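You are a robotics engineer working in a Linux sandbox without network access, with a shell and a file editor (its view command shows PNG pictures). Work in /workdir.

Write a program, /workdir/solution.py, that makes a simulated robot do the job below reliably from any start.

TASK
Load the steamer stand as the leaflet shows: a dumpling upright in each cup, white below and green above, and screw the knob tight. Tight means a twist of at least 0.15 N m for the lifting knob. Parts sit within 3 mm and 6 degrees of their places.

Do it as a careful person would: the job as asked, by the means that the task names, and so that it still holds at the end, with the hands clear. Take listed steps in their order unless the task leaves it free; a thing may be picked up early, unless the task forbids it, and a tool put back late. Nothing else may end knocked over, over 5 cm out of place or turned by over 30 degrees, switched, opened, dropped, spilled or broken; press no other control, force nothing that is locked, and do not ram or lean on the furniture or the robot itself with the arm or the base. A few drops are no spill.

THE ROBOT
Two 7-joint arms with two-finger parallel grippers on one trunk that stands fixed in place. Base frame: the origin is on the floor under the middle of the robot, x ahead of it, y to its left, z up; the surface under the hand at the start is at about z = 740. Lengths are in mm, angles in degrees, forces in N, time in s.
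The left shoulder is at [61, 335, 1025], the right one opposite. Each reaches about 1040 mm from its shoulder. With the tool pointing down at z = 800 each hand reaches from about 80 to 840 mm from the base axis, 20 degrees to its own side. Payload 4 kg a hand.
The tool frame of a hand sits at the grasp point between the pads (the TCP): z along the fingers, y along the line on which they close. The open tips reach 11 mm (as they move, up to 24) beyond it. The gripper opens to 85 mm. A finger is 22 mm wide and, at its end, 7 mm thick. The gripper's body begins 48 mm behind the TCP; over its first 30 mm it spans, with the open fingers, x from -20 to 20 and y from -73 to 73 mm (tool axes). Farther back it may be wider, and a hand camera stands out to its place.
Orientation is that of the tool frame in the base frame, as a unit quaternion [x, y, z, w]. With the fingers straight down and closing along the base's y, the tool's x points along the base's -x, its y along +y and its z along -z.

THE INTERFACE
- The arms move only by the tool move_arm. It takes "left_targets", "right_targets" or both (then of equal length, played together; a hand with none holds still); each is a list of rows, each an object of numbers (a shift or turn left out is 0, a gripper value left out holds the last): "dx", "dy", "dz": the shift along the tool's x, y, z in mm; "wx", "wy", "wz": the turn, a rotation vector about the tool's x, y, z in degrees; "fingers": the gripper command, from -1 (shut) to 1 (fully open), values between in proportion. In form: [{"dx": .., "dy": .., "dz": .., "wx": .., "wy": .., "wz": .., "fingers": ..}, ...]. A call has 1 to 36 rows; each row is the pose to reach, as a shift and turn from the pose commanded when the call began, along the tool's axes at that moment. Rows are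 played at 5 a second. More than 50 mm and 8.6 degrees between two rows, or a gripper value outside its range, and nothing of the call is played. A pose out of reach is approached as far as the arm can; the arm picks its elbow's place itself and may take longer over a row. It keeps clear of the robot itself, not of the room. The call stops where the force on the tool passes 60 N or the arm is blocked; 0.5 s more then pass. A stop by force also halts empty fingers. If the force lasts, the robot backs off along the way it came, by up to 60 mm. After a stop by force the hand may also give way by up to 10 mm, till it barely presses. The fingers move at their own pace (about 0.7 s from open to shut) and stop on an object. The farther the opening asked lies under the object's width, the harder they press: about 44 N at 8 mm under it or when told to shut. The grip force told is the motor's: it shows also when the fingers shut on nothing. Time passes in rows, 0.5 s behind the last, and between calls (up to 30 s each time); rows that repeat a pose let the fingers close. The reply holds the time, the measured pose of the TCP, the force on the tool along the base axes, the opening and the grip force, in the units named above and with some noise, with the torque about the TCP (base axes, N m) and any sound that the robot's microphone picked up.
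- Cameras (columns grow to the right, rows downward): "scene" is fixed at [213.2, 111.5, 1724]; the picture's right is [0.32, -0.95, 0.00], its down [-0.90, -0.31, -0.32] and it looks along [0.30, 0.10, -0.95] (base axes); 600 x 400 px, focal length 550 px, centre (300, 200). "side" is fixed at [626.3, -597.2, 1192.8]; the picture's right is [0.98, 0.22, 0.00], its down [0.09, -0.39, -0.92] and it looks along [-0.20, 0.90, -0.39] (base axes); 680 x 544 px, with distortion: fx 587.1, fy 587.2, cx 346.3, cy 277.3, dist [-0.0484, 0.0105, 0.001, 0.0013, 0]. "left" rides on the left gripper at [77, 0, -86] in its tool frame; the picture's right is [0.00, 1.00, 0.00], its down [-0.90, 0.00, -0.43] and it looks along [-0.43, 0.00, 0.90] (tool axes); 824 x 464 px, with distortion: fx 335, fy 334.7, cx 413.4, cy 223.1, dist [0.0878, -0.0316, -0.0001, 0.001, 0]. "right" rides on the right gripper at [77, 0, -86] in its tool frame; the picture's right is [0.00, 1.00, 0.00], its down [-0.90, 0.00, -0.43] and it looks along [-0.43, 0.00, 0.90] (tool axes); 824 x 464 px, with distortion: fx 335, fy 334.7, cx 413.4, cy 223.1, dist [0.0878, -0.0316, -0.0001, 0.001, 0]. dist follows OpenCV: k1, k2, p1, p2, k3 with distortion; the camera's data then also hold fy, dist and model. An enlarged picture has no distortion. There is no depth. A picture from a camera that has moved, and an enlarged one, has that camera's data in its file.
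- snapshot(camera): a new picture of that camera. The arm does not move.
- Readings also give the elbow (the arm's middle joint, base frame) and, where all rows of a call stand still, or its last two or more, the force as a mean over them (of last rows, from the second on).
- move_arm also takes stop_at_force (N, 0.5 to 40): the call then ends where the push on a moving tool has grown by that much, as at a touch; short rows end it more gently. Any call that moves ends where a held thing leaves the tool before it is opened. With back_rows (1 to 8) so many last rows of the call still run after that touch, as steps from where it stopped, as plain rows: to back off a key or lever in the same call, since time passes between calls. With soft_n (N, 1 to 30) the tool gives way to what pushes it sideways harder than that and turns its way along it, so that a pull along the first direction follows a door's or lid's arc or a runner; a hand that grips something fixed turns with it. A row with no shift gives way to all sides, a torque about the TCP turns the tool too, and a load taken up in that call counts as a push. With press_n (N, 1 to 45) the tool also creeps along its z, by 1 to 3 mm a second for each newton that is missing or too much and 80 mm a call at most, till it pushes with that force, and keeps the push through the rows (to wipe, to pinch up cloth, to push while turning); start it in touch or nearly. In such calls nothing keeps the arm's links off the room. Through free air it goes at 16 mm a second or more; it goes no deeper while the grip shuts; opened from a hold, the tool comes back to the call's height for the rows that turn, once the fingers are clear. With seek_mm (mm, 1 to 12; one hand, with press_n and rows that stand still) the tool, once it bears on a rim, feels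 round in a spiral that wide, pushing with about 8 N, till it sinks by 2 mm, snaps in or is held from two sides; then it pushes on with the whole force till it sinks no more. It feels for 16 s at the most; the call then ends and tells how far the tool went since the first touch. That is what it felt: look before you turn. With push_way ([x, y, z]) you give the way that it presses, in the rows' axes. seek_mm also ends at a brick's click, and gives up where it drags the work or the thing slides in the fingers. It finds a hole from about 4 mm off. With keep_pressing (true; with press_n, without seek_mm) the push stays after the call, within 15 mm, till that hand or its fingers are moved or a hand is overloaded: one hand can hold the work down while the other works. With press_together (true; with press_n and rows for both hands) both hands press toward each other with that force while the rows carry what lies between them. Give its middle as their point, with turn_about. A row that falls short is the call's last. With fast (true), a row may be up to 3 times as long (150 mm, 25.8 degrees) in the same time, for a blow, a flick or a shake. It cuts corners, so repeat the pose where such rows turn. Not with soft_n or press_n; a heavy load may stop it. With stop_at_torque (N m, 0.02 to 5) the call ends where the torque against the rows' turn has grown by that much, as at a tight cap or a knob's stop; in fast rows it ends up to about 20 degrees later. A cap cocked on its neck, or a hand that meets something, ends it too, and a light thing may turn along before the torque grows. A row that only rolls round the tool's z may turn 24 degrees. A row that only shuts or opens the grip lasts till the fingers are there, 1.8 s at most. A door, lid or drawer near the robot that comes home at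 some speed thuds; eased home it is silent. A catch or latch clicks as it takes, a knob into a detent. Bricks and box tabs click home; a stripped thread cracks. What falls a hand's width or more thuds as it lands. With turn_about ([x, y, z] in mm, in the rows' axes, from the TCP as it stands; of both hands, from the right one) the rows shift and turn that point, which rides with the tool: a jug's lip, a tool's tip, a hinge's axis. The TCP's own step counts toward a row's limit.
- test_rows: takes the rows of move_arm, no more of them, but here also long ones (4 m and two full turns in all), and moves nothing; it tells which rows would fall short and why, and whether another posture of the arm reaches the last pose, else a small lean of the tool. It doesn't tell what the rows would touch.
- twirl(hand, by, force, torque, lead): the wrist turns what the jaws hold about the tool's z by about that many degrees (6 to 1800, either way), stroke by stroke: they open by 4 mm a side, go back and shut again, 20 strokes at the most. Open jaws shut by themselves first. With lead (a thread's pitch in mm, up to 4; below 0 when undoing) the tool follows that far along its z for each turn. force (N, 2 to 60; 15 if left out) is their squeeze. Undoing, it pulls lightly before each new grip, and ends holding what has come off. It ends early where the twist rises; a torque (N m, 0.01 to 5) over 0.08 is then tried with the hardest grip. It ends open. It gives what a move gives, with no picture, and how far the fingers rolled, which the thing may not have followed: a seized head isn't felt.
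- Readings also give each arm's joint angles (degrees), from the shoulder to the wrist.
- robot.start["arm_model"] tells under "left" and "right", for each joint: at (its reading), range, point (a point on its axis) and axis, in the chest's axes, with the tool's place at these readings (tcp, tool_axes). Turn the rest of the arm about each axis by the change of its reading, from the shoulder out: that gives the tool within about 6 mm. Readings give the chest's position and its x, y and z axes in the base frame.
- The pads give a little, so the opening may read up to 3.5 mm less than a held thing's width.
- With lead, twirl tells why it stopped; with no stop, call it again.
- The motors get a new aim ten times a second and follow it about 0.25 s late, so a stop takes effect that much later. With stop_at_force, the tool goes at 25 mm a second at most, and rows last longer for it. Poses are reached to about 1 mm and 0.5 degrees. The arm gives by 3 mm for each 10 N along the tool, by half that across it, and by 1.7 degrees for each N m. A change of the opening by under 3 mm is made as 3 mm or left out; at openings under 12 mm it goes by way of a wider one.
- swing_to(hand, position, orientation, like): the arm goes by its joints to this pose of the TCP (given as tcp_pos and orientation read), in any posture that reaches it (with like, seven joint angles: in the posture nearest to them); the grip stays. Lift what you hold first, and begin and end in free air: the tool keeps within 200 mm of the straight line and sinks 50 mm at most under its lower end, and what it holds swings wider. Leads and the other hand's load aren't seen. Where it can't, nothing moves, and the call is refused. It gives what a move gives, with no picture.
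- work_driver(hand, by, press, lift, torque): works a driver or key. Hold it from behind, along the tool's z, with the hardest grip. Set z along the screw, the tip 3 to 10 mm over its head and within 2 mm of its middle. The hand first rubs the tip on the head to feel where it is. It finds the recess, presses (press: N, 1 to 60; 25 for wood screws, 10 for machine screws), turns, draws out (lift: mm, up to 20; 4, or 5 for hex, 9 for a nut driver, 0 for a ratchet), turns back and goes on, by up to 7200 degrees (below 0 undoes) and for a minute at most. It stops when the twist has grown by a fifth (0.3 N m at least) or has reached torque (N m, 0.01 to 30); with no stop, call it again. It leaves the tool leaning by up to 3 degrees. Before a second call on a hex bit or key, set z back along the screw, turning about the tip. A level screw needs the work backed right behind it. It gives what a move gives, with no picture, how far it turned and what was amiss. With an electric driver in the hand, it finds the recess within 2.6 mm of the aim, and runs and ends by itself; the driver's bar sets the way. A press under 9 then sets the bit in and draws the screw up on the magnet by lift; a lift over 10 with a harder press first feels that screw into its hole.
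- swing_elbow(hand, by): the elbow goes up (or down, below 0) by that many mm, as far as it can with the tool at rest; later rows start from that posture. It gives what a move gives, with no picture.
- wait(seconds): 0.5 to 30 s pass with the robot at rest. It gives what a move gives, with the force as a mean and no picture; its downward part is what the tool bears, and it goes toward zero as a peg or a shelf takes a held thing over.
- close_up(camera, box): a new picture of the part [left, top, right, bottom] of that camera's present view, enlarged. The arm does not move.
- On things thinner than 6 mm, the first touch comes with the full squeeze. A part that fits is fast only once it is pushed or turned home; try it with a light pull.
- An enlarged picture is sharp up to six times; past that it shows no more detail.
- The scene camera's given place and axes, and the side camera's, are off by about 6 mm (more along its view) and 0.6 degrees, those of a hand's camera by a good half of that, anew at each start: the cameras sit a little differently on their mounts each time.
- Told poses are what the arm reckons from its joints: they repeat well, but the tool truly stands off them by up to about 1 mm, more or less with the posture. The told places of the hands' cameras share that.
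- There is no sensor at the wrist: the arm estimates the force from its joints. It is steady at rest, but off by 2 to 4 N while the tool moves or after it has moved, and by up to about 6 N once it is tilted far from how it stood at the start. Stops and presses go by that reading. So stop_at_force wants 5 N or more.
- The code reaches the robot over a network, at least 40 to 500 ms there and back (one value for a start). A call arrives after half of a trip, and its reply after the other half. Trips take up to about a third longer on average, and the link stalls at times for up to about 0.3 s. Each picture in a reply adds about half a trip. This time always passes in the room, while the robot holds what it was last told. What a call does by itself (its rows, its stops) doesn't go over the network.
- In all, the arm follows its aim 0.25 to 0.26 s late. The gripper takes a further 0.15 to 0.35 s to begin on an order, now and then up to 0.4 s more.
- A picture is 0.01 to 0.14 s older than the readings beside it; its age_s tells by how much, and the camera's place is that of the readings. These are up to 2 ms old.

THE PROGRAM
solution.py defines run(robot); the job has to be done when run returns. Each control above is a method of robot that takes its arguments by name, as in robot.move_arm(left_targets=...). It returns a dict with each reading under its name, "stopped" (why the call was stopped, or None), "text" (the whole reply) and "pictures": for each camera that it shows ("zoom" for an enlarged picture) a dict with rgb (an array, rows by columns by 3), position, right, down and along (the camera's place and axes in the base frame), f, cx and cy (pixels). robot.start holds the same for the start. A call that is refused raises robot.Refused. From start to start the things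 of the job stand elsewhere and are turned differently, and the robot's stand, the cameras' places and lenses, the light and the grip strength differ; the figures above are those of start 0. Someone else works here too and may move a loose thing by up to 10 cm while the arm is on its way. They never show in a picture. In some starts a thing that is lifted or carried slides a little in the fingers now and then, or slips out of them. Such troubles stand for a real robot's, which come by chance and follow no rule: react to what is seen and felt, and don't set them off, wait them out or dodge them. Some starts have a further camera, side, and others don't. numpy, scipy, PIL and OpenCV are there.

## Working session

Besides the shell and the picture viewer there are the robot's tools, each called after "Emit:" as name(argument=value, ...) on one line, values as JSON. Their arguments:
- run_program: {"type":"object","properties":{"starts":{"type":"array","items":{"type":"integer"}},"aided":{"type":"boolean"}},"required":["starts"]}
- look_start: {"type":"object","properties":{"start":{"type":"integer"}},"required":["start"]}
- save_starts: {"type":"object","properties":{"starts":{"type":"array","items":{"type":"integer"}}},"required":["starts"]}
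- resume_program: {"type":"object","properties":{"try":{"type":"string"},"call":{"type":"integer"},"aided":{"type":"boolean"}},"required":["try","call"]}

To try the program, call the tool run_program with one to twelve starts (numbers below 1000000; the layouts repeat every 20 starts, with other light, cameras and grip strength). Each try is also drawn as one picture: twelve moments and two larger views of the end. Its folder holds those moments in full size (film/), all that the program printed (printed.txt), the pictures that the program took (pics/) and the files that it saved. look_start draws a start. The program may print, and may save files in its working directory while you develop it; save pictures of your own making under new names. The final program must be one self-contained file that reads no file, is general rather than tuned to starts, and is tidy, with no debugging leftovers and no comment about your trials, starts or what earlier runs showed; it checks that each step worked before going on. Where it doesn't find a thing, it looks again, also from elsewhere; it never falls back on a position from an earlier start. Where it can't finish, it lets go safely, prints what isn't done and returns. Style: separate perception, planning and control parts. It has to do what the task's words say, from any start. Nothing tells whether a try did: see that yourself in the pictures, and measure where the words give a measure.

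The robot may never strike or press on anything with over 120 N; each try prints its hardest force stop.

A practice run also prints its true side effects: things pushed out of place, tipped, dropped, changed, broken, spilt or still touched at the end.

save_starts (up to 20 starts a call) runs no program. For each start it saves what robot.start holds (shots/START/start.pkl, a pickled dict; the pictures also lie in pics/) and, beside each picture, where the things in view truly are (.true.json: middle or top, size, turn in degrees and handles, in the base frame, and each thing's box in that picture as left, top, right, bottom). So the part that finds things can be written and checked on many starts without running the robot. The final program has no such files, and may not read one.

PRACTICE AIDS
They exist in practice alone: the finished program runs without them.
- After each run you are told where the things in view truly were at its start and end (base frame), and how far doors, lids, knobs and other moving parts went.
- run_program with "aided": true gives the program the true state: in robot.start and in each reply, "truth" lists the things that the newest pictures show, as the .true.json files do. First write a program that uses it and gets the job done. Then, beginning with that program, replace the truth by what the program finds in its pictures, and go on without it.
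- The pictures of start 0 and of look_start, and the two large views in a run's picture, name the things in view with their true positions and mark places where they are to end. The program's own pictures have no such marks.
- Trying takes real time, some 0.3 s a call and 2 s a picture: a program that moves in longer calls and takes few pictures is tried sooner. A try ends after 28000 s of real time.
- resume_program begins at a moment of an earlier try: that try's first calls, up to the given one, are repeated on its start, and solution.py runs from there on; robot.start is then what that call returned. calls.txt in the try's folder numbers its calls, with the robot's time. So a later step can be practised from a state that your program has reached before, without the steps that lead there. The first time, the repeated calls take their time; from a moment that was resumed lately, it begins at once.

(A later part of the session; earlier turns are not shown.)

```bash
cd /workdir && cat src/d_control.py src/e_job.py
```

```text
# =============================================================================
# Control
# =============================================================================


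class Arm:
    """One arm, moved by absolute tool poses."""

    MAX_ROWS, ROW_TURN = 35, 4.0

    def __init__(self, robot, side):
        self.robot, self.side, self.reply = robot, side, robot.start
        self.linkage = Linkage(robot.start, side)

    def reading(self, name):
        return self.reply[f"{self.side}_{name}"]

    @property
    def pose(self):
        return pose(self.reading("tcp_pos"), Rotation.from_quat(self.reading("orientation")).as_matrix())

    @property
    def joints(self):
        return np.array(self.reading("joint angles"))

    @property
    def width(self):
        return self.reading("width")

    @property
    def squeeze(self):
        return self.reading("grasp_force")

    def _done(self, reply):
        self.reply = reply
        return reply["stopped"]

    def _rows(self, rows, **options):
        return self._done(self.robot.move_arm(**{f"{self.side}_targets": rows}, **options))

    def move(self, target, step=20.0, **options):
        """Go straight to a pose by steps of some length; tell why the arm stopped early, if it did."""
        change = np.linalg.inv(self.pose) @ target
        shift, twist = change[:3, 3], Rotation.from_matrix(change[:3, :3]).as_rotvec(degrees=True)
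        count = math.ceil(max(np.linalg.norm(shift) / step, np.linalg.norm(twist) / self.ROW_TURN, 1.0))
        shares = np.arange(1, min(count, self.MAX_ROWS) + 1) / count
        rows = [dict(zip(("dx", "dy", "dz", "wx", "wy", "wz"), (share * np.r_[shift, twist]).tolist()))
                for share in np.r_[shares, shares[-1]]]
        stopped = self._rows(rows, **options)
        return stopped if stopped or count <= self.MAX_ROWS else self.move(target, step, **options)

    def swing(self, target, joints):
        """Go by the joints to a pose in a given posture; tell why the arm stopped early, if it did."""
        orientation = Rotation.from_matrix(target[:3, :3]).as_quat().tolist()
        try:
            return self._done(self.robot.swing_to(hand=self.side, position=target[:3, 3].tolist(),
                                                  orientation=orientation, like=joints.tolist()))
        except self.robot.Refused:
            path = [self.linkage.forward(between)[0] for between in np.linspace(self.joints, joints, 7)[1:-1]]
            return next(filter(None, map(self.move, [*path, target])), None)

    def grip(self, opening):
        command = float(np.clip(2 * opening / FULL_OPENING - 1, -1, 1))
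        for _ in range(3):
            if not self._rows([{"fingers": command}] * 2):
                break
        self._done(self.robot.wait(seconds=0.5))

    def seek(self, force, radius):
        """Feel round for a hole under the tool, pressing straight down."""
        return self._rows([{}] * 3, press_n=force, seek_mm=radius, push_way=(-UP @ self.pose[:3, :3]).tolist())

    def twirl(self, angle, torque):
        return self._done(self.robot.twirl(hand=self.side, by=angle, force=15, torque=torque, lead=THREAD_PITCH))


class Eye:
    """The camera on an arm's hand."""

    def __init__(self, robot, arm):
        self.robot, self.arm, self.mount_error = robot, arm, np.eye(4)
        self.first = self._view(robot.start["pictures"][arm.side])
        self.mount = np.linalg.inv(arm.pose) @ self.first.told

    def _view(self, picture):
        return View(picture, self.arm.pose, self.arm.width, self.mount_error)

    def look(self):
        return self._view(self.robot.snapshot(camera=self.arm.side)["pictures"][self.arm.side])

    def look_closely(self, point, zoom=2.5):
        size = np.array(self.first.rgb.shape[1::-1])
        pixel = self.first.project(point, self.arm.pose @ self.mount @ self.mount_error)
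        corner = np.clip(pixel - size / zoom / 2, 0, size - size / zoom)
        reply = self.robot.close_up(camera=self.arm.side, box=np.r_[corner, corner + size / zoom].tolist())
        return self._view(reply["pictures"]["zoom"])


class Hand:
    """The working hand: moves that keep to the plan and watch over the load."""

    def __init__(self, arm, eye, plan):
        self.arm, self.eye, self.plan, self.load = arm, eye, plan, None

    @property
    def body(self):
        """Points on the hand and its load, in the tool frame."""
        hand = hand_points(round(self.arm.width))
        return hand if self.load is None else np.vstack([hand, self.load.points])

    @property
    def load_pose(self):
        return self.arm.pose @ self.load.held

    def _see_through(self, motion):
        """Make a motion, going on after a false alarm about the load."""
        for _ in range(4):
            stopped = motion()
            if not stopped:
                return
            if self.load is None or "held thing" not in stopped:
                break
            self.check_load()
        raise Mishap(stopped)

    def move(self, target, step=10.0):
        self._see_through(lambda: self.arm.move(target, step))

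    def feel(self, target, step, force):
        """Creep towards a pose till something is touched; tell how far off it the tool has stayed."""
        stopped = self.arm.move(target, step, stop_at_force=force)
        if stopped and self.load is not None and "held thing" in stopped:
            self.check_load()
        return float(np.linalg.norm(self.arm.pose[:3, 3] - target[:3, 3]))

    def lower(self, target):
        """Go down to a pose that should be free, without pressing on anything that is in the way."""
        left = math.inf
        for _ in range(5):
            before, left = left, self.feel(target, 5.0, 7.0)
            if left < 1.5:
                return
            if left > before - 1.5:
                break
        raise Astray("something is in the hand's way")

    def rise(self):
        target = self.plan.raised(self.arm.pose, self.body)
        if target[2, 3] > self.arm.pose[2, 3] + 2.0:
            self.move(target)

    def go(self, goal):
        """Go up, and across to a pose or to the lowest one over it at which the hand may travel."""
        self.rise()
        goal = self.plan.raised(goal, self.body)
        distance, angle = difference(self.arm.pose, goal)
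        if distance > 20.0 or angle > 5.0:
            for station in self.plan.route(self.arm.joints, goal, self.body):
                self._see_through(lambda: self.arm.swing(*station))
        elif distance > 1.0 or angle > 0.5:
            self.move(goal)
        distance, angle = difference(self.arm.pose, goal)
        if distance > 5.0 or angle > 3.0:
            raise Mishap("the arm did not get there")

    def look_from(self, tool):
        self.go(tool)
        return self.eye.look()

    def grips(self, kind):
        """Whether the fingers feel something of about a kind's width."""
        return self.arm.squeeze > 0.5 and self.arm.width > 0.5 * kind.width

    def close_on(self, part):
        """Grip a part; soft ones by stages, so that the fingers do not dent them."""
        kind, held = part.kind, np.linalg.inv(self.arm.pose) @ part.pose
        for opening in (kind.width + 6.8, kind.width + 3.4, kind.width) if kind in DUMPLINGS else (0.0,):
            self.arm.grip(opening)
        if not self.grips(kind):
            self.arm.grip(kind.opening)
            raise Astray(f"the fingers missed the {kind.name}")
        if kind is not PLATE:
            held[1, 3] -= carry(held, kind.pinch_height * UP)[1]
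        self.load = Load(part, held)

    def check_load(self):
        """Measure how the load sits in the fingers, if it is still there."""
        kind, tool, guess, found = self.load.part.kind, self.arm.pose, self.load_pose, None
        felt = self.grips(kind)
        if kind is PLATE and felt:
            found = find_plate(self.eye.look(), guess, 30.0)
        elif kind in DUMPLINGS or felt:
            view = self.eye.look_closely(carry(guess, kind.height / 2 * UP))
            fit = measure_held(view, kind, tool, self.arm.width, guess)
            if kind in DUMPLINGS and fit.support < DUMPLING_SUPPORT:
                found = guess if felt else None
            elif fit.support > LEAST_SUPPORT:
                found = fit.pose
        if found is None and felt:
            raise Mishap(f"the {kind.name} sits askew in the fingers")
        if found is None:
            self.load = None
            raise Astray(f"the {kind.name} slipped out of the fingers")
        if kind not in DUMPLINGS or difference(guess, found)[0] > 1.6:
            self.load.held = np.linalg.inv(tool) @ found

    def release(self):
        """Let go of the load, which is then expected where the fingers held it."""
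        part = self.load.part
        part.pose, self.load = self.load_pose, None
        self.arm.grip(part.kind.opening - 3.0 * (part.kind in DUMPLINGS))


# =============================================================================
# The job
# =============================================================================


class Job:
    """The leaflet's steps, each looked over before the next begins."""

    ATTEMPTS = 6
    CALIBRATION_VIEWS = ((45, 0, 150), (45, 25, 130), (-45, -10, 150), (-45, 25, 190), (-130, 25, 130), (-130, 0, 150))
    SEARCH_VIEWS = ((0, 10, 200), (90, 10, 200), (-90, 10, 200), (45, 0, 260))
    SECOND_VIEWS = ((60, 10, 110), (-60, 10, 110))
    STROKE, TIGHTENING_TORQUE = 150.0, 0.24

    def __init__(self, robot):
        self.arm, self.idle_arm = Arm(robot, "left"), Arm(robot, "right")
        self.eye = Eye(robot, self.arm)
        self.palette = Palette(self.eye.first)
        self.world = World(Room([self.eye.first], self.palette))
        self.plan = Planner(self.world, self.arm.linkage)
        self.hand = Hand(self.arm, self.eye, self.plan)
        self.up_to_date, self.tight = True, False

    @property
    def remaining(self):
        return STEPS[len(self.world.fitted):]

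    def run(self):
        self.park_idle_arm()
        self.insist(self.survey)
        while self.remaining:
            self.insist(self.fit_next)
        self.insist(self.tighten)

    def insist(self, step):
        """Try a step till it works, for so many attempts."""
        for attempt in range(self.ATTEMPTS):
            try:
                return step(attempt)
            except Mishap as mishap:
                self.up_to_date &= not isinstance(mishap, Astray)
                print(f"Trouble: {mishap}.")
        raise Mishap("the step would not work")

    def park_idle_arm(self):
        """Swing the other hand out to its own side, where it is in the way of nothing."""
        tool, shoulder = self.idle_arm.pose, self.idle_arm.linkage.shoulder
        swing = -15.0 - bearing(tool[:3, 3] - shoulder)
        parked = tool_pose(shoulder + 430.0 * heading(-15.0) + 50.0 * UP, tool_angles(tool)[0] + swing)
        if swing < -10.0:
            self.idle_arm.swing(parked, self.idle_arm.linkage.posture(parked))

    # ----- Finding things -----

    def scan(self, attempt):
        self.hand.rise()
        self.arm.grip(FULL_OPENING)
        return [self.hand.look_from(tool) for tool in self.plan.scan(attempt)]

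    def survey(self, attempt):
        """Look the table over, calibrate the camera on a plate, and find all the parts."""
        world, views = self.world, self.scan(attempt)
        plates = take_stock(views, self.palette, Room(views, self.palette), world.table, [PLATE] * 2)
        if not plates:
            raise Mishap("no plate is to be seen")
        self.calibrate(min(plates, key=lambda plate: plate.pose[1, 3]).pose)
        for view in views:
            view.mount_error = self.eye.mount_error
        world.room = Room(views, self.palette)
        parts = take_stock(views, self.palette, world.room, world.table, (STAND, *STEPS))
        world.stand = next((part for part in parts if part.kind is STAND), None)
        if world.stand is None:
            raise Mishap("the stand is not to be seen")
        world.loose = [part for part in parts if part is not world.stand]
        world.room.explain(parts)

    def calibrate(self, plate):
        sightings = []
        for tool in self.plan.viewpoints(plate[:3, 3], self.hand.body, self.CALIBRATION_VIEWS):
            view = self.hand.look_from(tool)
            found = find_plate(view, plate, 25.0)
            if found is not None:
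                sightings.append((view, *vent_sightings(view, found)))
        if len(sightings) < 4:
            raise Mishap("the plate to calibrate on is not to be seen")
        error, plate, misfit = calibrate(sightings, plate)
        if np.percentile(np.abs(misfit), 90) > 0.6:
            raise Mishap("the views of the plate do not agree")
        self.eye.mount_error, self.world.table = error, plate[2, 3]

    def restock(self, attempt):
        """Look the table over anew for the parts that are still to be fitted."""
        world, views = self.world, self.scan(attempt)
        self.check_stand(best_views(views, world.stand.middle)[0])
        world.loose = take_stock(views, self.palette, world.room, world.table, self.remaining,
                                 [world.stand, *world.fitted])
        self.up_to_date = True

    def check_stand(self, view):
        """Follow the stand by its top plate or its disc; if it is not where it was, look for it."""
        world = self.world
        mark = world.top_plate or world.stand
        found = self.sight(mark, view)
        for tool in self.plan.viewpoints(mark.middle, self.hand.body, self.SEARCH_VIEWS) if found is None else ():
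            view = self.hand.look_from(tool)
            if mark.kind is PLATE:
                found = find_plate(view, mark.pose, 130.0)
            else:
                fits = find_standing([view], self.palette, world.room, STAND, [world.table])
                found = next((fit.pose for fit in fits if fit.support > 0.5), None)
            if found is not None:
                break
        if found is None:
            raise Mishap("the stand is not to be seen")
        found = pose((*found[:2, 3], mark.pose[2, 3]), turn(bearing(found[:3, 0]) * UP))
        world.move_stand(found @ np.linalg.inv(pose(mark.pose[:3, 3], turn(bearing(mark.pose[:3, 0]) * UP))))

    def sight(self, part, view=None, floors=()):
        """A part's pose in a view or in a new picture, if it is about where it is expected."""
        if part.kind is PLATE:
            return find_plate(view or self.eye.look(), part.pose, 25.0)
        fit = measure_standing(view or self.eye.look_closely(part.middle), part.kind, part.pose, floors)
        return fit.pose if fit.support > LEAST_SUPPORT else None

    def locate(self, part):
        """Bring a loose part's pose up to date, and tell how the part has moved."""
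        found = self.sight(part, floors=[self.world.table, self.world.table + BOARD_HEIGHT])
        if found is None:
            raise Astray(f"the {part.kind.name} is not where it was")
        old, part.pose = Part(part.kind, part.pose), found
        return found @ np.linalg.inv(old.pose) if part.kind is PLATE else pose(part.middle - old.middle)

    # ----- The steps -----

    def fit_next(self, attempt):
        kind, world = self.remaining[0], self.world
        if self.hand.load is None:
            if not self.up_to_date or not any(part.kind is kind for part in world.loose):
                self.restock(attempt)
            self.take(self.choose(kind))
        part = self.hand.load.part
        if kind in DUMPLINGS:
            self.set_in_cup()
        else:
            self.thread()
        self.hand.release()
        self.inspect(part)
        world.loose.remove(part)
        world.fitted.append(part)
        print(f"The {kind.name} is in place.")

    def choose(self, kind):
        """The left plate goes first; of other parts, the one nearest to the stand."""
        parts = [part for part in self.world.loose if part.kind is kind]
        if not parts:
            raise Mishap(f"no {kind.name} is to be seen")
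        return min(parts, key=lambda part: -part.pose[1, 3] if kind is PLATE else apart(part.pose, self.world.stand.pose))

    def take(self, part):
        self.hand.rise()
        self.arm.grip(part.kind.opening)
        for _ in range(3):
            tool = self.plan.grasp(part, self.world.place_for(part.kind))
            self.hand.go(tool)
            planned, tool = tool, self.locate(part) @ tool
            if difference(planned, tool)[0] < 5.0:
                break
        self.hand.go(tool)
        self.hand.lower(tool)
        if part.kind is not PLATE:
            tool = self.locate(part) @ tool
            if difference(self.arm.pose, tool)[0] > 1.2:
                self.hand.lower(tool)
        self.hand.close_on(part)
        self.hand.rise()
        self.hand.check_load()

    def bring_over(self):
        """Bring the load over its place, both freshly measured; give the pose that the load is to have there."""
        hand, kind = self.hand, self.hand.load.part.kind
        for _ in range(3):
            goal = self.plan.setting(hand.load, self.world.place_for(kind))
            tool = self.plan.raised(goal @ np.linalg.inv(hand.load.held), hand.body)
            view = hand.look_from(self.plan.peek(tool, hand.body) if kind is PLATE else tool)
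            self.check_stand(view)
            place = self.world.place_for(kind)
            if np.linalg.norm(place - goal[:3, 3]) > 6.0:
                continue
            if kind is PLATE:
                goal = min(self.plan.plate_goals(place), key=lambda other: difference(other, goal)[1])
                hand.go(goal @ np.linalg.inv(hand.load.held))
            hand.check_load()
            if kind is not PLATE:
                goal = pose(place, levelling(hand.load_pose[:3, 2]) @ hand.load_pose[:3, :3])
            if difference(hand.load_pose, goal)[1] < 6.0:
                return goal
        raise Mishap(f"the {kind.name} does not keep still over its place")

    def set_in_cup(self):
        hand, goal = self.hand, self.bring_over()
        tool = goal @ np.linalg.inv(hand.load.held)
        fingertips = carry(tool, hand_points(hand.load.part.kind.width))[:, 2].min()
        tool = shifted(tool, max(0.7, self.world.top_plate.pose[2, 3] + FLOOR_HEIGHT + 1.0 - fingertips) * UP)
        hand.go(tool)
        hand.lower(tool)

    def thread(self):
        """Lower the load over the post, as far as its seat or as the hand can follow."""
        hand, goal = self.hand, self.bring_over()
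        kind, tip = hand.load.part.kind, self.world.post_top
        seated = goal @ np.linalg.inv(hand.load.held)
        end = self.plan.lowest_on_post(shifted(seated, -1.5 * UP), kind)
        hand.go(seated)
        hand.lower(shifted(seated, (tip + 5.0 - goal[2, 3]) * UP))
        if kind is PLATE:
            hand.feel(shifted(seated, (tip - 14.0 - goal[2, 3]) * UP), 3.0, 9.0)
            hand.check_load()
            if hand.load_pose[2, 3] > tip - 4.0 or apart(hand.load_pose, goal) > 3.0:
                raise Mishap("the plate has missed the post")
        for force in (6.0, 6.0, 9.0):
            left = hand.feel(at_height(self.arm.pose, end[2, 3]), 3.0, force)
            if hand.load_pose[2, 3] > tip - 3.5:
                self.arm.seek(8.0, 4.0)
            elif left < 4.0:
                break
        if hand.load_pose[2, 3] > tip - 3.5:
            raise Mishap(f"the {kind.name} does not go over the post")

    def seated(self, part, view):
        """The pose of a part that a view shows in or near its place on the stand."""
        place = self.world.place_for(part.kind)
        if part.kind in DUMPLINGS:
            fit = search_dumpling(view, pose(place), grid(LEVEL, 8.0, 0.5))
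            return fit.pose if fit.support > DUMPLING_SUPPORT else None
        return self.sight(Part(part.kind, at_height(part.pose, place[2])), view if part.kind is PLATE else None)

    def misplacement(self, kind, found):
        """How far a pose is from a kind's place, as a share of what is allowed."""
        place = self.world.place_for(kind)
        askew = min(difference(goal, found)[1] for goal in self.plan.plate_goals(place)) if kind is PLATE else 0.0
        return max(np.linalg.norm(found[:3, 3] - place) / PLACE_TOLERANCE, askew / TURN_TOLERANCE)

    def inspect(self, part):
        """See that a part that was let go sits in its place; a doubt is settled from other sides."""
        self.hand.rise()
        sightings = []
        for tool in [self.arm.pose, *self.plan.viewpoints(part.middle, self.hand.body, self.SECOND_VIEWS)]:
            view = self.hand.look_from(tool)
            if part.kind is not PLATE:
                self.check_stand(view)
            found = self.seated(part, view)
            if found is not None:
                sightings.append(found[:3, 3])
                part.pose = pose(np.mean(sightings, axis=0), found[:3, :3])
                if self.misplacement(part.kind, part.pose) < 0.75:
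                    return
        if not sightings:
            raise Astray(f"the {part.kind.name} is not in its place")
        raise Mishap(f"the {part.kind.name} sits off its place")

    def tighten(self, attempt):
        """Screw the knob down, stroke by stroke, till it takes the torque; then see that it is down."""
        knob = self.world.fitted[-1]
        self.hand.rise()
        self.arm.grip(KNOB.opening)
        self.check_stand(self.hand.look_from(self.plan.knob_pinch(knob)))
        start = self.plan.knob_pinch(knob)
        self.hand.go(start)
        self.hand.lower(start)
        for _ in range(math.ceil(1.15 * 360.0 * THREAD_LENGTH / THREAD_PITCH / self.STROKE)):
            stopped = self.arm.twirl(self.STROKE, self.TIGHTENING_TORQUE)
            if stopped:
                break
            self.hand.move(pose(self.arm.pose[:3, 3], start[:3, :3]))
        views = [self.hand.look_from(tool) for tool in self.plan.viewpoints(knob.middle, self.hand.body, self.SECOND_VIEWS)]
        seat = self.world.post_top - 14.0
        knob.pose = measure_height(views, KNOB, at_height(knob.pose, seat))
        if not stopped or "torque" not in stopped or knob.pose[2, 3] > seat + 3.0:
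            raise Mishap("the knob is not tight")
        self.tight = True


def run(robot):
    job = Job(robot)
    try:
        job.run()
    except Mishap as mishap:
        print(f"Not done: {mishap}.")
```

```bash
cd /workdir && cat src/x_dev.py ds.py rep.sh mont.py; ls runs | tail -30; ls runs/023_start9; cat runs/023_start9/printed.txt | tail -80
```

```text
# ---- development wrapper ----
import pickle, sys, traceback, time
LOG = []
_NAMES={'steamer stand':STAND,'steamer plate':PLATE,'short sleeve':SHORT_SLEEVE,'long sleeve':LONG_SLEEVE,'lifting knob':KNOB,'white potato dumpling':WHITE,'green potato dumpling':GREEN}
class Spy:
    def __init__(s, robot): s.r=robot; s.start=robot.start; s.Refused=robot.Refused; s.state=robot.start; s.truth=robot.start.get('truth',[]); s.n=0; s.elbow=0; s.rolled=0; s.te=0
    def __getattr__(s, name):
        def call(**k):
            rep=getattr(s.r,name)(**k); s.n+=1
            if name in('snapshot','close_up'):
                p=dict(list(rep['pictures'].values())[0]); p['rgb']=cv2.imencode('.png',p['rgb'])[1]
                f=sys._getframe(2); tags=[]
                while f and len(tags)<4: tags.append(f.f_code.co_name); f=f.f_back
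                s.truth=rep.get('truth',[])
                LOG.append(dict(tag='<'.join(tags),call=s.n,kind=(JOB.remaining or [KNOB])[0].name,err=JOB.eye.mount_error,pic=p,truth=s.truth,state={a:b for a,b in s.state.items() if a not in('pictures','truth','text','arm_model')}))
            else:
                s.state=rep
                s.elbow=max(getattr(s,'elbow',0),rep['left_elbow'][1])
                if name=='twirl': s.rolled=getattr(s,'rolled',0)+rep['fingers rolled']; s.te=max(getattr(s,'te',0),rep['left_elbow'][1])
                if rep['stopped'] or rep.get('heard'): print(f"   #{s.n} t={rep['time_s']} {name} stop: {str(rep['stopped'])[:70]} | {rep.get('heard')} | tcp {rep['left_tcp_pos']} w {rep['left_width']} f {rep['left_grasp_force']} F {rep['left_contact_force']}")
            return rep
        return call
def _truth(kind,p):
    c=[t for t in SPY.truth if _NAMES.get(t['name']) is kind]
    if not c or p is None: return None
    m=carry(p,UP*(53 if kind is STAND else kind.height/2)); t=min(c,key=lambda t:np.linalg.norm(t['centre']-m))
    return f"err {np.round(m-t['centre'],1)} tilt {tilt(p):.1f}/{t['tilt']}"
def _all():
    T={}
    for e in LOG[-8:]:
        if 'scan' in e['tag']: T.update({(t['name'],tuple(t['centre'])):t for t in e['truth'] if t['name'] in _NAMES})
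    return ' '.join(_NAMES[t['name']].name[:2]+str([int(c) for c in t['centre']]+[t['tilt']]).replace(' ','') for t in T.values() if t['tilt'] or t['name']==next(k for k,v in _NAMES.items() if v is (JOB.remaining or [KNOB])[0]))
def _wrap(name,after):
    f=globals()[name]
    def g(*a,**k):
        r=f(*a,**k); after(r,*a,**k); return r
    globals()[name]=g
_who=lambda: sys._getframe(3).f_code.co_name+'<'+sys._getframe(4).f_code.co_name
_wrap('measure_standing',lambda r,v,kind,*a,**k: print(f"     #{SPY.n} standing {kind.name} {_who()} s={r.support:.2f} {_truth(kind,r.pose)}"))
_wrap('measure_held',lambda r,v,kind,T,w,g: print(f"     #{SPY.n} held {kind.name} s={r.support:.2f} w={w} f={JOB.arm.squeeze} slid {np.round((r.pose-g)[:3,3]@T[:3,:3],1)} {difference(g,r.pose,True)[1]:.1f} {_truth(kind,r.pose)}"))
_wrap('search_dumpling',lambda r,v,g,S: sys._getframe(2).f_code.co_name!='measure_held' and print(f"     #{SPY.n} cup {_who()} s={r.support:.2f} off {np.round((r.pose-g)[:2,3],1)} {_truth(JOB.remaining[0] if JOB.remaining[0] in DUMPLINGS else WHITE,r.pose)}"))
_wrap('measure_height',lambda r,v,kind,g: print(f"     #{SPY.n} height {kind.name} {len(v)} {np.round(r[:3,3],1)} {_truth(kind,r)}"))
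_wrap('find_plate',lambda r,v,g,reach: print(f"     #{SPY.n} plate {_who()} {None if r is None else np.round(difference(g,r),1)} {_truth(PLATE,r)}"))
_wrap('take_stock',lambda r,*a,**k: print(f"     #{SPY.n} stock",' '.join(p.kind.name[:2]+str(np.round([*p.pose[:3,3],tilt(p.pose)]).astype(int).tolist()).replace(' ','') for p in r)+'\n        truth '+_all()))
_wrap('calibrate',lambda r,S,p: print(f"     calib {len(S)} {np.round(r[0][:3,3],1)} table {r[1][2,3]:.1f} res {np.percentile(np.abs(r[2]),90):.2f}"))
_init=Job.__init__
def _init2(s,robot):
    global JOB; JOB=s; _init(s,robot)
Job.__init__=_init2
_run=run
def run(robot):
    global SPY; SPY=Spy(robot); t0=time.process_time()
    try: _run(SPY)
    except Exception: traceback.print_exc(file=sys.stdout)
    finally: pickle.dump(LOG,open('log.pkl','wb'))
    print('END',SPY.n,SPY.state['time_s'],'tight',JOB.tight,'rolled',getattr(SPY,'rolled',0),'elbow',SPY.elbow,getattr(SPY,'te',0),'wall',JOB.world.room.wall,'cpu',round(time.process_time()-t0)); print(' '*2500+'.')
import pickle, cv2, numpy as np, glob
def log(run):
    L=pickle.load(open(glob.glob(f'/workdir/runs/{run}*/log.pkl')[0],'rb'))
    return L
def pic(e):
    p=dict(e['pic']); p['rgb']=cv2.imdecode(p['rgb'],1); return p
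def bgr(e): return pic(e)['rgb'][...,::-1].copy()
import os
exec(open('/workdir/src/a_model.py').read())
for f in sorted(glob.glob('/workdir/src/b*.py')): exec(compile(open(f).read(),f,'exec'))
RUNS=['011_start4']+[f'012_start{s}' for s in (0,1,2,3,5,6,7,8)]
NAMES={'steamer stand':STAND,'steamer plate':PLATE,'short sleeve':SHORT_SLEEVE,'long sleeve':LONG_SLEEVE,'lifting knob':KNOB,'white potato dumpling':WHITE,'green potato dumpling':GREEN}
def tool(e): s=e['state']; return pose(s['left_tcp_pos'],Rotation.from_quat(s['left_orientation']).as_matrix())
def view(e,err=np.eye(4)): return View(pic(e),tool(e),e['state']['left_width'],err)
def tpose(t):
    k=NAMES[t['name']]; z=t['foot_top_z'][0] if t['tilt']==0 else t['centre'][2]-k.height/2
    p=pose([*t['centre'][:2],z],turn(UP*t['yaw'])); return p
def things(e,kind): return [(tpose(t),t) for t in e['truth'] if NAMES.get(t['name']) is kind]
def vec(p): return np.round(np.r_[p[:3,3],Rotation.from_matrix(p[:3,:3]).as_rotvec(degrees=True)],2)
np.set_printoptions(suppress=True,linewidth=200)
def mount(r,L=None):
    f=f'/workdir/cache/{r}.npy'
    if os.path.exists(f): return np.load(f)
    L=L or log(r); E=[e for e in L if e['tag']=='calib']
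    tp=min(things(E[0],PLATE),key=lambda p:p[0][1,3])[0]
    S=[(v,*vent_sightings(v,find_plate(v,tp,20))) for v in map(view,E)]
    err=calibrate(S,tp)[0]; os.makedirs('/workdir/cache',exist_ok=True); np.save(f,err); return err
KINDS={k.name:k for k in NAMES.values()}
def draw(v,kind,where,im=None,col=(0,0,255)):
    im=np.ascontiguousarray(v.rgb[...,::-1]).astype(np.uint8) if im is None else im
    o=Outline(v,kind,where)
    for p in v.project(carry(where,o.points)): cv2.circle(im,tuple(int(round(c*16)) for c in p),14,col,-1,cv2.LINE_AA,4)
    return im
def crop(v,im,where,kind,half=35):
    c=v.project(carry(where,kind.height/2*UP)); h=half*v.scale(where[:3,3])
    M=np.array([[h/160,0,c[0]-h],[0,h/160,c[1]-h]]); return cv2.warpAffine(im,M,(320,320),flags=cv2.WARP_INVERSE_MAP|cv2.INTER_LINEAR)
XY=np.eye(3)[:2]; XYZ=np.eye(3)
def nview(e): return View(pic(e),tool(e),e['state']['left_width'],e['err'])
def bycall(L,n): return [e for e in L if e['call']==n][0]
#!/bin/bash
# short report of runs: troubles, stops, end
for d in /workdir/runs/$1*; do echo "== $(basename $d)"; grep -v '^\.\.\.' $d/printed.txt | grep -E "Trouble|Not done|END|Traceback|Error|thud|crack|height|  truth|held thing" | cut -c1-${2:-170} | sed 's/stopped in row [0-9]* (left hand): //; s/stopped (left hand): //; s/the held thing left the tool[^|]*/LEFT /'; done
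import cv2,sys,numpy as np,os
def mont(fs,out,cols=2,w=824,label=True):
    ims=[]
    for f in fs:
        im=cv2.imread(f) if isinstance(f,str) else f
        im=cv2.resize(im,(w,int(im.shape[0]*w/im.shape[1])),interpolation=cv2.INTER_AREA)
        if label and isinstance(f,str): cv2.putText(im,os.path.basename(f)[:-4],(5,20),0,.6,(0,0,255),2)
        ims.append(im)
    rows=[]
    for i in range(0,len(ims),cols):
        r=ims[i:i+cols]; h=max(x.shape[0] for x in r)
        r=[np.pad(x,((0,h-x.shape[0]),(0,0),(0,0))) for x in r]
        r+= [np.zeros((h,w,3),np.uint8)]*(cols-len(r))
        rows.append(np.hstack(r))
    cv2.imwrite(out,np.vstack(rows))
if __name__=='__main__':
    mont(sys.argv[3:],'/workdir/pics/m.png',int(sys.argv[1]),int(sys.argv[2]))
012_start5
012_start6
012_start7
012_start8
013_start0
014_start0
015_start3
016_start0
016_start4
017_start0
017_start4
018_start0
019_start0
020_start0
021_start1
021_start2
021_start3
021_start4
021_start5
021_start6
022_start4
023_start1
023_start10
023_start2
023_start3
023_start5
023_start6
023_start7
023_start9
024_start5
calls.txt
film
film.png
log.pkl
pics
printed.txt
solution.py
     #335 plate sight<check_stand [0.9 1.4] err [-1.8  0.5  0.5] tilt 0.6/0
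     #336 held green dumpling s=0.31 w=34.8 f=1.7 slid [1.  0.  0.2] 0.0 err [-0.8  0.2  0.1] tilt 0.2/1
     #341 plate sight<check_stand [0.2 1.4] err [-1.8  0.6  0.4] tilt 0.6/0
     #341 cup seated<inspect s=0.74 off [-1.  1.] err [-2.4  1.2 -1. ] tilt 0.0/0
The green dumpling is in place.
     #345 standing knob sight<locate s=0.83 err [-1.9  1.2  0.2] tilt 0.0/0
     #347 standing knob sight<locate s=0.83 err [-1.6  2.6  0.2] tilt 0.0/0
     #352 held knob s=0.72 w=31.6 f=34.7 slid [ 0.3 -1.7 -0.1] 0.1 err [-0.9  1.7  1.1] tilt 0.2/1
     #354 plate sight<check_stand [0.7 0.8] err [-1.3  0.8  0.8] tilt 0.8/0
     #355 held knob s=0.73 w=31.6 f=34.6 slid [-0.3  0.2 -0.7] 0.2 err [-0.8  2.5  0.6] tilt 0.5/1
   #358 t=651.0 move_arm stop: stopped in row 5 (left hand): the force on the tool changed by as much | None | tcp [535.1, 162.0, 905.5] w 31.6 f 34.8 F [1.0, 0.1, 2.0]
   #359 t=656.4 move_arm stop: stopped in row 3 (left hand): it sank and bears again, or is held from | None | tcp [533.9, 164.8, 899.0] w 31.3 f 34.3 F [0.4, -0.1, 3.8]
     #363 plate sight<check_stand [0.4 0.8] err [-1.1  1.9  0.6] tilt 0.7/0
     #364 standing knob sight<seated s=0.75 err [-1.2  2.2  0.5] tilt 0.6/0
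     #366 plate sight<check_stand [1.2 0.2] err [-1.1  0.8  0.9] tilt 1.1/0
     #367 standing knob sight<seated s=0.88 err [-0.7  1.   0.5] tilt 0.6/0
     #369 plate sight<check_stand [0.5 1.3] err [-1.6  1.2  0.3] tilt 0.6/0
     #370 standing knob sight<seated s=0.89 err [-2.2  1.2  0.5] tilt 0.6/0
Trouble: the knob sits off its place.
     #374 standing knob sight<locate s=0.74 err [-1.5  2.2  0.5] tilt 0.6/0
     #377 standing knob sight<locate s=0.73 err [-1.6  2.1  0.5] tilt 0.6/0
     #381 held knob s=0.73 w=31.3 f=34.6 slid [ 1.1 -1.1 -1.2] 0.3 err [0.1 0.9 1.8] tilt 0.8/0
     #383 plate sight<check_stand [3.7 1. ] err [-1.4  0.4  0.6] tilt 0.7/0
     #384 held knob s=0.74 w=31.3 f=34.6 slid [-0.9 -0.2  1.8] 0.7 err [-0.9  1.9  0. ] tilt 0.5/1
   #387 t=697.5 move_arm stop: stopped in row 5 (left hand): the force on the tool changed by as much | None | tcp [532.3, 165.9, 906.0] w 31.3 f 34.8 F [0.5, 1.5, 1.5]
   #388 t=702.5 move_arm stop: stopped in row 3 (left hand): it sank and bears again, or is held from | None | tcp [531.9, 168.2, 899.6] w 31.3 f 35.2 F [1.1, 0.3, 2.3]
     #392 plate sight<check_stand [0.8 0.8] err [-1.1  1.   0.8] tilt 0.8/0
     #393 standing knob sight<seated s=0.74 err [-1.2  2.2  0.5] tilt 0.6/0
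     #395 plate sight<check_stand [1.2 0.2] err [-0.9 -0.1  0.9] tilt 1.1/0
     #396 standing knob sight<seated s=0.87 err [-0.3  0.9  0.5] tilt 0.6/0
     #398 plate sight<check_stand [0.5 1.4] err [-1.5  0.3  0.2] tilt 0.6/0
     #399 standing knob sight<seated s=0.89 err [-2.   1.3  0.5] tilt 0.6/0
Trouble: the knob sits off its place.
     #403 standing knob sight<locate s=0.75 err [-1.   2.1  0.5] tilt 0.6/0
     #405 standing knob sight<locate s=0.73 err [-1.3  2.4  0.5] tilt 0.6/0
     #409 held knob s=0.73 w=31.3 f=34.6 slid [ 2.7 -1.  -0.5] 1.6 err [-0.4  1.5  1.1] tilt 1.2/2
     #411 plate sight<check_stand [1.8 0.8] err [-1.2  0.9  0.8] tilt 0.7/0
     #412 held knob s=0.73 w=31.3 f=34.4 slid [-0.4 -0.5  0.8] 1.1 err [-1.1  1.6  0.9] tilt 1.2/1
   #415 t=741.9 move_arm stop: stopped in row 5 (left hand): the force on the tool changed by as much | None | tcp [532.5, 166.8, 905.8] w 31.3 f 34.5 F [1.1, -0.5, 3.2]
   #416 t=746.9 move_arm stop: stopped in row 3 (left hand): it sank and bears again, or is held from | None | tcp [531.5, 169.4, 899.4] w 31.3 f 35.0 F [1.7, -1.4, 2.7]
     #420 plate sight<check_stand [0.6 0.8] err [-1.1  1.3  0.7] tilt 0.8/0
     #421 standing knob sight<seated s=0.74 err [-1.   2.3  0.5] tilt 0.7/0
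     #423 plate sight<check_stand [1.2 0.2] err [-1.2  0.3  1. ] tilt 1.1/0
     #424 standing knob sight<seated s=0.88 err [-0.7  1.2  0.5] tilt 0.7/0
     #426 plate sight<check_stand [0.2 1.4] err [-1.6  0.5  0.4] tilt 0.7/0
     #427 standing knob sight<seated s=0.90 err [-2.1  1.3  0.5] tilt 0.7/0
Trouble: the knob sits off its place.
     #431 standing knob sight<locate s=0.75 err [-1.3  2.4  0.5] tilt 0.7/0
     #434 standing knob sight<locate s=0.75 err [-1.4  2.1  0.5] tilt 0.7/0
     #438 held knob s=0.74 w=31.3 f=34.5 slid [ 0.7 -0.9 -0.5] 0.1 err [-0.7  1.2  1.8] tilt 0.8/0
     #440 plate sight<check_stand [5.3 1.5] err [-1.1  0.5  0.8] tilt 0.7/0
     #441 held knob s=0.76 w=31.3 f=35.5 slid [ 0.1 -0.6  0.7] 0.7 err [-0.4  1.6 -0.3] tilt 1.0/1
   #444 t=787.8 move_arm stop: stopped in row 5 (left hand): the force on the tool changed by as much | None | tcp [529.2, 171.3, 905.8] w 31.3 f 35.1 F [2.0, 1.3, 1.7]
   #445 t=792.9 move_arm stop: stopped in row 3 (left hand): it sank and bears again, or is held from | None | tcp [529.1, 173.9, 899.2] w 31.3 f 34.4 F [-0.2, -0.7, 3.6]
     #449 plate sight<check_stand [0.7 0.7] err [-1.2  0.9  0.7] tilt 0.8/0
     #450 standing knob sight<seated s=0.76 err [-0.9  1.7  0.5] tilt 0.2/0
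     #452 plate sight<check_stand [1.4 0.2] err [-1.3 -0.3  1.1] tilt 1.0/0
     #453 standing knob sight<seated s=0.88 err [-0.2  0.3  0.5] tilt 0.2/0
     #455 plate sight<check_stand [0.4 1.4] err [-1.6  0.   0.5] tilt 0.7/0
     #456 standing knob sight<seated s=0.89 err [-1.5  0.5  0.5] tilt 0.2/0
Trouble: the knob sits off its place.
     #460 standing knob sight<locate s=0.75 err [-0.8  1.7  0.5] tilt 0.2/0
     #463 standing knob sight<locate s=0.76 err [-0.5  1.8  0.5] tilt 0.2/0
     #467 held knob s=0.78 w=31.6 f=34.5 slid [-1.4 -1.6  0.7] 1.1 err [-0.9  2.1  0.2] tilt 0.9/1
     #469 plate sight<check_stand [4.9 1.2] err [-1.5  1.5  0.7] tilt 0.8/0
     #470 held knob s=0.76 w=31.6 f=34.4 slid [-0.2 -0.1 -0.4] 0.1 err [-1.2  1.4  0.2] tilt 0.4/0
   #473 t=833.9 move_arm stop: stopped in row 5 (left hand): the force on the tool changed by as much | None | tcp [526.0, 175.5, 905.1] w 31.6 f 34.8 F [-1.5, 0.0, 3.9]
   #474 t=839.6 move_arm stop: stopped in row 3 (left hand): it sank and bears again, or is held from | None | tcp [526.0, 177.9, 898.7] w 31.6 f 34.8 F [1.3, -1.5, 3.6]
     #478 plate sight<check_stand [0.5 0.7] err [-1.4  1.7  0.8] tilt 0.8/0
     #479 standing knob sight<seated s=0.77 err [-1.1  2.1  0.5] tilt 0.2/0
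     #481 plate sight<check_stand [1.  0.2] err [-1.4  0.8  0.9] tilt 1.1/0
     #482 standing knob sight<seated s=0.88 err [-0.3  1.   0.5] tilt 0.2/0
     #484 plate sight<check_stand [0.6 1.3] err [-2.1  1.2  0.5] tilt 0.5/0
     #485 standing knob sight<seated s=0.89 err [-2.1  1.3  0.5] tilt 0.2/0
The knob is in place.
     #489 plate sight<check_stand [0.7 1.4] err [-1.9  0.6  0.6] tilt 0.4/0
   #534 t=1141.5 twirl stop: the twist at the wrist rose to the torque asked for | None | tcp [527.2, 177.3, 892.8] w 45.5 f 0.0 F [-0.2, -0.2, 1.8]
     #539 height knob 2 [526.8 178.1 830.9] err [-2.3  1.1 -1.1] tilt 0.2/0
END 539 1157.9 tight True rolled 2169.0 elbow 379.9 332.8 wall 513.0 cpu 37
                                                                                                                                                                                                                                                                                                                                                                                                                                                                                                                                                                                                                                                                                                                                                                                                                                                                                                                                                                                                                                                                                                                                                                                                                                                                                                                                                                                                                                                                                                                                                                                                                                                                                                                                                                 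                                                                                                                                                                                                                                                                                                                                                                                                                                                                                                                                                                                                                                                                                                                                                                                                                                   .
```

View /workdir/start0/pics/000_scene.png

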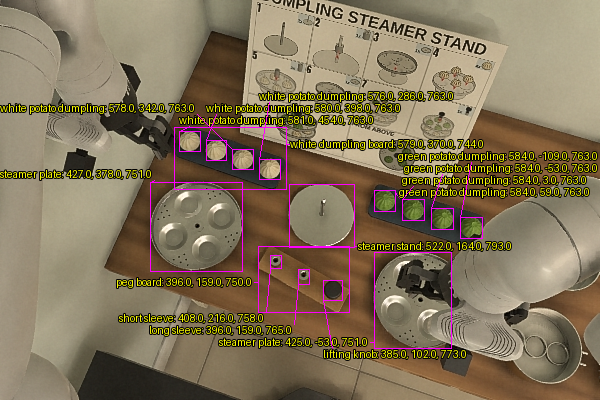

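```bash
cd /workdir && head -c 9000 runs/023_start9/printed.txt | cut -c1-190; echo; cat runs/023_start9/calls.txt | sed -n '1,8p'
```

```text
     #14 stock pl[403,373,746,0] pl[411,-78,746,0]
        truth sh[379,220,758,0]
     #16 plate calibrate<survey [0.6 0.1] err [-0.6 -4.8  5.3] tilt 0.2/0
     #18 plate calibrate<survey [3.9 0.2] err [-0.1 -2.1  7.5] tilt 0.4/0
     #21 plate calibrate<survey [8.5 0.5] err [6.  0.7 4.5] tilt 0.3/0
     #23 plate calibrate<survey [8.8 0.6] err [2.6 3.  7.1] tilt 0.4/0
     #25 plate calibrate<survey [9.4 0.8] err [-0.9  3.8  7.6] tilt 0.7/0
     #27 plate calibrate<survey [12.4  0.8] err [-0.6  7.1  5.3] tilt 0.7/0
     calib 6 [-3.8  2.   7.5] table 740.2 res 0.54
     #27 stock pl[400,379,741,1] pl[408,-72,740,1] wh[573,411,748,0] wh[577,467,748,0] wh[562,300,748,0] gr[580,5,748,0] wh[569,356,748,0] kn[413,110,748,0] gr[580,61,748,0] gr[580,-107,748,
        truth sh[379,220,758,0]
     #31 standing short sleeve sight<locate s=0.70 err [-2.1  0.3  0.7] tilt 0.0/0
     #34 standing short sleeve sight<locate s=0.80 err [-1.6  1.8  0.7] tilt 0.0/0
     #39 held short sleeve s=0.77 w=19.1 f=34.5 slid [ 0.3 -1.7 -0.1] 0.2 err [-1.3  1.7  0.5] tilt 0.3/0
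     #41 standing stand sight<check_stand s=0.81 err [-1.7  0.2  0.2] tilt 0.0/0
     #42 held short sleeve s=0.80 w=19.1 f=34.6 slid [-0.2  0.2 -0.6] 0.1 err [-0.5  1.2  0.7] tilt 0.3/0
   #45 t=101.6 move_arm stop: stopped in row 9 (left hand): the force on the tool changed by as much | None | tcp [533.0, 164.9, 864.4] w 19.1 f 34.4 F [-2.0, 1.9, 3.0]
   #46 t=102.8 move_arm stop: stopped in row 3 (left hand): the force on the tool changed by as much | None | tcp [533.3, 164.8, 864.7] w 19.1 f 35.4 F [-0.4, 3.1, 2.7]
     #51 standing stand sight<check_stand s=0.83 err [-1.6 -0.   0.2] tilt 0.0/0
     #52 standing short sleeve sight<seated s=0.51 err [-1.6  0.8  0.7] tilt 0.4/0
The short sleeve is in place.
     #56 plate sight<locate [2.1 0.7] err [-2.9  1.  -1.2] tilt 0.8/0
     #62 plate check_load<take [3.6 2.1] err [-1.7  2.3 -0.8] tilt 2.8/2
     #65 standing stand sight<check_stand s=0.72 err [-1.3 -0.2  0.2] tilt 0.0/0
     #67 plate check_load<bring_over [1.  0.5] err [-2.1  2.  -0.5] tilt 0.3/0
     #70 plate check_load<thread [2.7 1.6] err [-2.2  2.3 -0.3] tilt 2.2/3
   #71 t=147.0 move_arm stop: stopped in row 9 (left hand): the force on the tool changed by as much | None | tcp [502.1, 87.2, 844.7] w 3.5 f 31.1 F [1.0, 3.5, 0.7]
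   #72 t=149.6 move_arm stop: stopped in row 9 (left hand): the force on the tool changed by as much | None | tcp [501.9, 86.9, 822.5] w 3.5 f 30.6 F [0.6, 4.0, 0.6]
     #77 plate sight<seated [1.9 2.8] err [-1.8  1.5 -0.5] tilt 0.7/0
The plate is in place.
     #81 standing white dumpling sight<locate s=0.88 err [-1.3  0.   0.2] tilt 0.0/0
     #84 standing white dumpling sight<locate s=0.77 err [-2.3  1.   0.2] tilt 0.0/0
   #89 t=177.9 move_arm stop: stopped in row 2 (left hand): the held thing left the tool; the comman | None | tcp [564.4, 299.0, 777.6] w 35.1 f 1.1 F [-0.3, 0.7, 1.1]
     #93 held white dumpling s=0.32 w=35.1 f=1.3 slid [0. 0. 0.] 0.0 err [-1.4  0.   0.5] tilt 0.1/0
     #95 plate sight<check_stand [2.  0.3] err [-1.2  0.2  1. ] tilt 0.8/0
     #96 held white dumpling s=0.45 w=35.1 f=0.9 slid [-2. -0. -0.] 0.0 err [-2.6  1.9  0.4] tilt 0.2/0
     #102 plate sight<check_stand [1.4 0.3] err [-1.1  0.6  0.9] tilt 0.9/0
     #102 cup seated<inspect s=0.74 off [-0.5  1. ] err [-1.5  1.7 -0.9] tilt 0.0/0
The white dumpling is in place.
     #106 standing white dumpling sight<locate s=0.87 err [-1.2 -0.   0.2] tilt 0.0/0
     #109 standing white dumpling sight<locate s=0.75 err [-2.5  0.7  0.2] tilt 0.0/0
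     #118 held white dumpling s=0.50 w=33.9 f=4.1 slid [ 0.5 -0.   0. ] 0.0 err [-1.2 -0.1  1. ] tilt 0.5/0
     #120 plate sight<check_stand [1.3 0.4] err [-0.6  0.7  0.7] tilt 0.9/0
     #121 held white dumpling s=0.39 w=33.9 f=4.7 slid [-1.  0. -0.] 0.0 err [-2.1  1.1  1.1] tilt 0.1/0
     #126 plate sight<check_stand [1.4 0.4] err [-0.3  1.3  0.8] tilt 1.0/0
     #126 cup seated<inspect s=0.84 off [-1.   0.5] err [-1.7  1.4 -1.1] tilt 0.0/0
The white dumpling is in place.
     #130 standing white dumpling sight<locate s=0.88 err [-1.4 -0.2  0.2] tilt 0.0/0
     #133 standing white dumpling sight<locate s=0.75 err [-0.1  0.9  0.2] tilt 0.0/0
   #139 t=266.6 move_arm stop: stopped in row 2 (left hand): the held thing left the tool; the comman | None | tcp [576.0, 412.5, 777.7] w 36.8 f 6.6 F [-1.1, 0.3, 1.6]
     #143 held white dumpling s=0.53 w=34.5 f=4.1 slid [0. 0. 0.] 0.0 err [-1.7  0.4  0.2] tilt 0.2/0
     #145 plate sight<check_stand [1.6 0.7] err [-1.6  0.9  0.6] tilt 0.5/0
     #146 held white dumpling s=0.26 w=34.5 f=3.9 slid [-1.5  0.   0. ] 0.0 err [-2.2 -1.1  0.3] tilt 0.2/1
     #152 plate sight<check_stand [1.2 0.7] err [-1.6  1.   0.8] tilt 0.5/0
     #152 cup seated<inspect s=0.85 off [-1.  0.] err [-2.5  0.8 -0.4] tilt 0.0/0
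The white dumpling is in place.
     #156 standing white dumpling sight<locate s=0.86 err [-1.4 -0.4  0.2] tilt 0.0/0
     #159 standing white dumpling sight<locate s=0.72 err [ 0.3 -0.   0.2] tilt 0.0/0
   #165 t=319.6 move_arm stop: stopped in row 2 (left hand): the held thing left the tool; the comman | None | tcp [581.2, 463.0, 777.4] w 34.8 f 1.3 F [-0.1, -1.0, -0.2]
     #169 held white dumpling s=0.47 w=34.8 f=1.6 slid [0. 0. 0.] 0.0 err [-0.7  0.5  0.2] tilt 0.1/0
     #172 plate sight<check_stand [2.1 0.7] err [-0.8 -0.   1.1] tilt 0.4/0
     #173 held white dumpling s=0.38 w=34.8 f=1.3 slid [0. 0. 0.] 0.0 err [-1.  -0.3  0.1] tilt 0.1/0
     #179 plate sight<check_stand [1.7 0.7] err [-0.7 -0.1  1.2] tilt 0.4/0
     #179 cup seated<inspect s=0.68 off [-1.5  1. ] err [-2.4  0.1 -1.6] tilt 0.0/0
The white dumpling is in place.
     #183 standing long sleeve sight<locate s=0.67 err [-2.1  0.9  0.7] tilt 0.0/0
     #186 standing long sleeve sight<locate s=0.79 err [-1.   2.   0.7] tilt 0.0/0
     #191 held long sleeve s=0.73 w=20.0 f=34.8 slid [-0.  -1.6 -0.5] 0.0 err [-0.8  1.3  0.7] tilt 0.1/0
     #193 plate sight<check_stand [1.6 0.3] err [-0.9  0.6  1. ] tilt 0.9/0
     #194 held long sleeve s=0.82 w=20.0 f=34.7 slid [-0.1 -0.2 -0.3] 0.1 err [-0.4  1.8  0.7] tilt 0.2/0
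   #196 t=374.2 move_arm stop: stopped in row 4 (left hand): the force on the tool changed by as much | None | tcp [533.6, 162.5, 888.2] w 20.0 f 34.8 F [0.5, 1.1, 3.9]
   #197 t=388.6 move_arm stop: stopped in row 3 (left hand): it sank and bears again, or is held from | None | tcp [532.7, 165.5, 827.1] w 20.0 f 34.5 F [0.1, 2.6, 1.6]
     #202 plate sight<check_stand [1.5 1.2] err [-1.   0.5  0.8] tilt 0.9/0
     #203 standing long sleeve sight<seated s=0.53 err [-1.2  0.4  0.7] tilt 1.3/0
The long sleeve is in place.
     #207 plate sight<locate [1.7 0.6] err [-1.8  1.7 -1.4] tilt 0.7/0
     #213 plate check_load<take [4.6 2.9] err [-0.5  3.1 -0.5] tilt 2.8/2
     #216 plate sight<check_stand [2.2 0.3] err [-0.4  0.2  1.6] tilt 0.8/0
     #218 plate check_load<bring_over [0.2 0.1] err [-0.7  2.8 -0.6] tilt 0.2/1
     #221 plate check_load<thread None None
Trouble: the plate sits askew in the fingers.
     #224 plate sight<check_stand [2.4 0.3] err [-0.5  0.1  1.9] tilt 0.8/0
     #226 plate check_load<bring_over [0.5 0.7] err [-1.5  2.4 -0.7] tilt 0.7/1
     #230 plate check_load<thread [1.6 0.9] err [-0.9  3.  -1.2] tilt 1.1/2
   #231 t=440.3 move_arm stop: stopped in row 4 (left hand): the force on the tool changed by as much | None | tcp [475.7, 104.6, 860.8] w 4.3 f 31.7 F [-1.5, 1.9, -0.2]
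     #236 plate sight<seated [1.3 1.7] err [-1.3  2.  -0.5] tilt 0.8/0
     #238 plate sight<seated [1.9 0.4] err [-0.5  0.3  1. ] tilt 1.1/0
The plate is in place.
     #242 standing green dumpling sight<locate s=0.85 err [-1.9  1.2  0.2] tilt 0.0/0
     #245 standing green dumpling sight<locate s=0.77 err [-0.   2.   0.2] tilt 0.0/0
   #251 t=472.1 move_arm stop: stopped in row 2 (left hand): the held thing left the tool; the comman | None | tcp [583.8, 60.7, 777.8] w 37.1 f 1.1 F [-0.2, 0.7, 1.1]
     #255 held green dumpling s=0.64 w=34.8 f=2.2 slid [-0.5 -0.   0. ] 0.0 err [-0.8  1.3  0.7] tilt 0.6/0
     #257 plate sight<check_stand [1.  0.3] err [-1.1  0.5  1. ] tilt 1.0/0
     #258 held green dumpling s=0.57 w=34.8 f=1.6 slid [0. 0. 0.] 0.0 err [-1.   0.6  2. ] tilt 0.2/0
     #263 plate sight<check_stand [0.8 0.4] err [-1.1  0.8  1. ] tilt 0.9/0
     #263 cup seated<inspect s=0.70 off [0. 1.] err [-0.5  1.5 -0.7] tilt 0.0/0
The green dumpling is in place.
     #267 standing green dumpling sight<locate s=0.84 err [-1.5  1.2  0.2] tilt 0.0/0
     #270 standing green dumpling sight<locate s=0.75 err [0.2 2.3 0.2] tilt 0.0/0
     #279 held green dumpling s=0.45 w=33.6 f=4.7 slid [0. 0. 0.] 0.0 err [-1.2  0.7  1.1] tilt 0.0/0
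     #281 plate sight<check_stand [0.9 0.3] err [-0.3  1.2  0.7] tilt 0.9/0
     #282 held green dumpling s=0.54 w=33.6 f=4.4 slid [ 1.5 -0.   0. ] 0.0 err [-0.8  0.4  1.1] tilt 0.2/0
     #287 plate sight<check_stand

1 2.7 s swing_to
2 3.9 s move_arm
3 5.0 s wait
4 17.4 s swing_to
5 20.3 s swing_to
6 20.4 s snapshot
7 22.6 s swing_to
8 22.7 s snapshot
```

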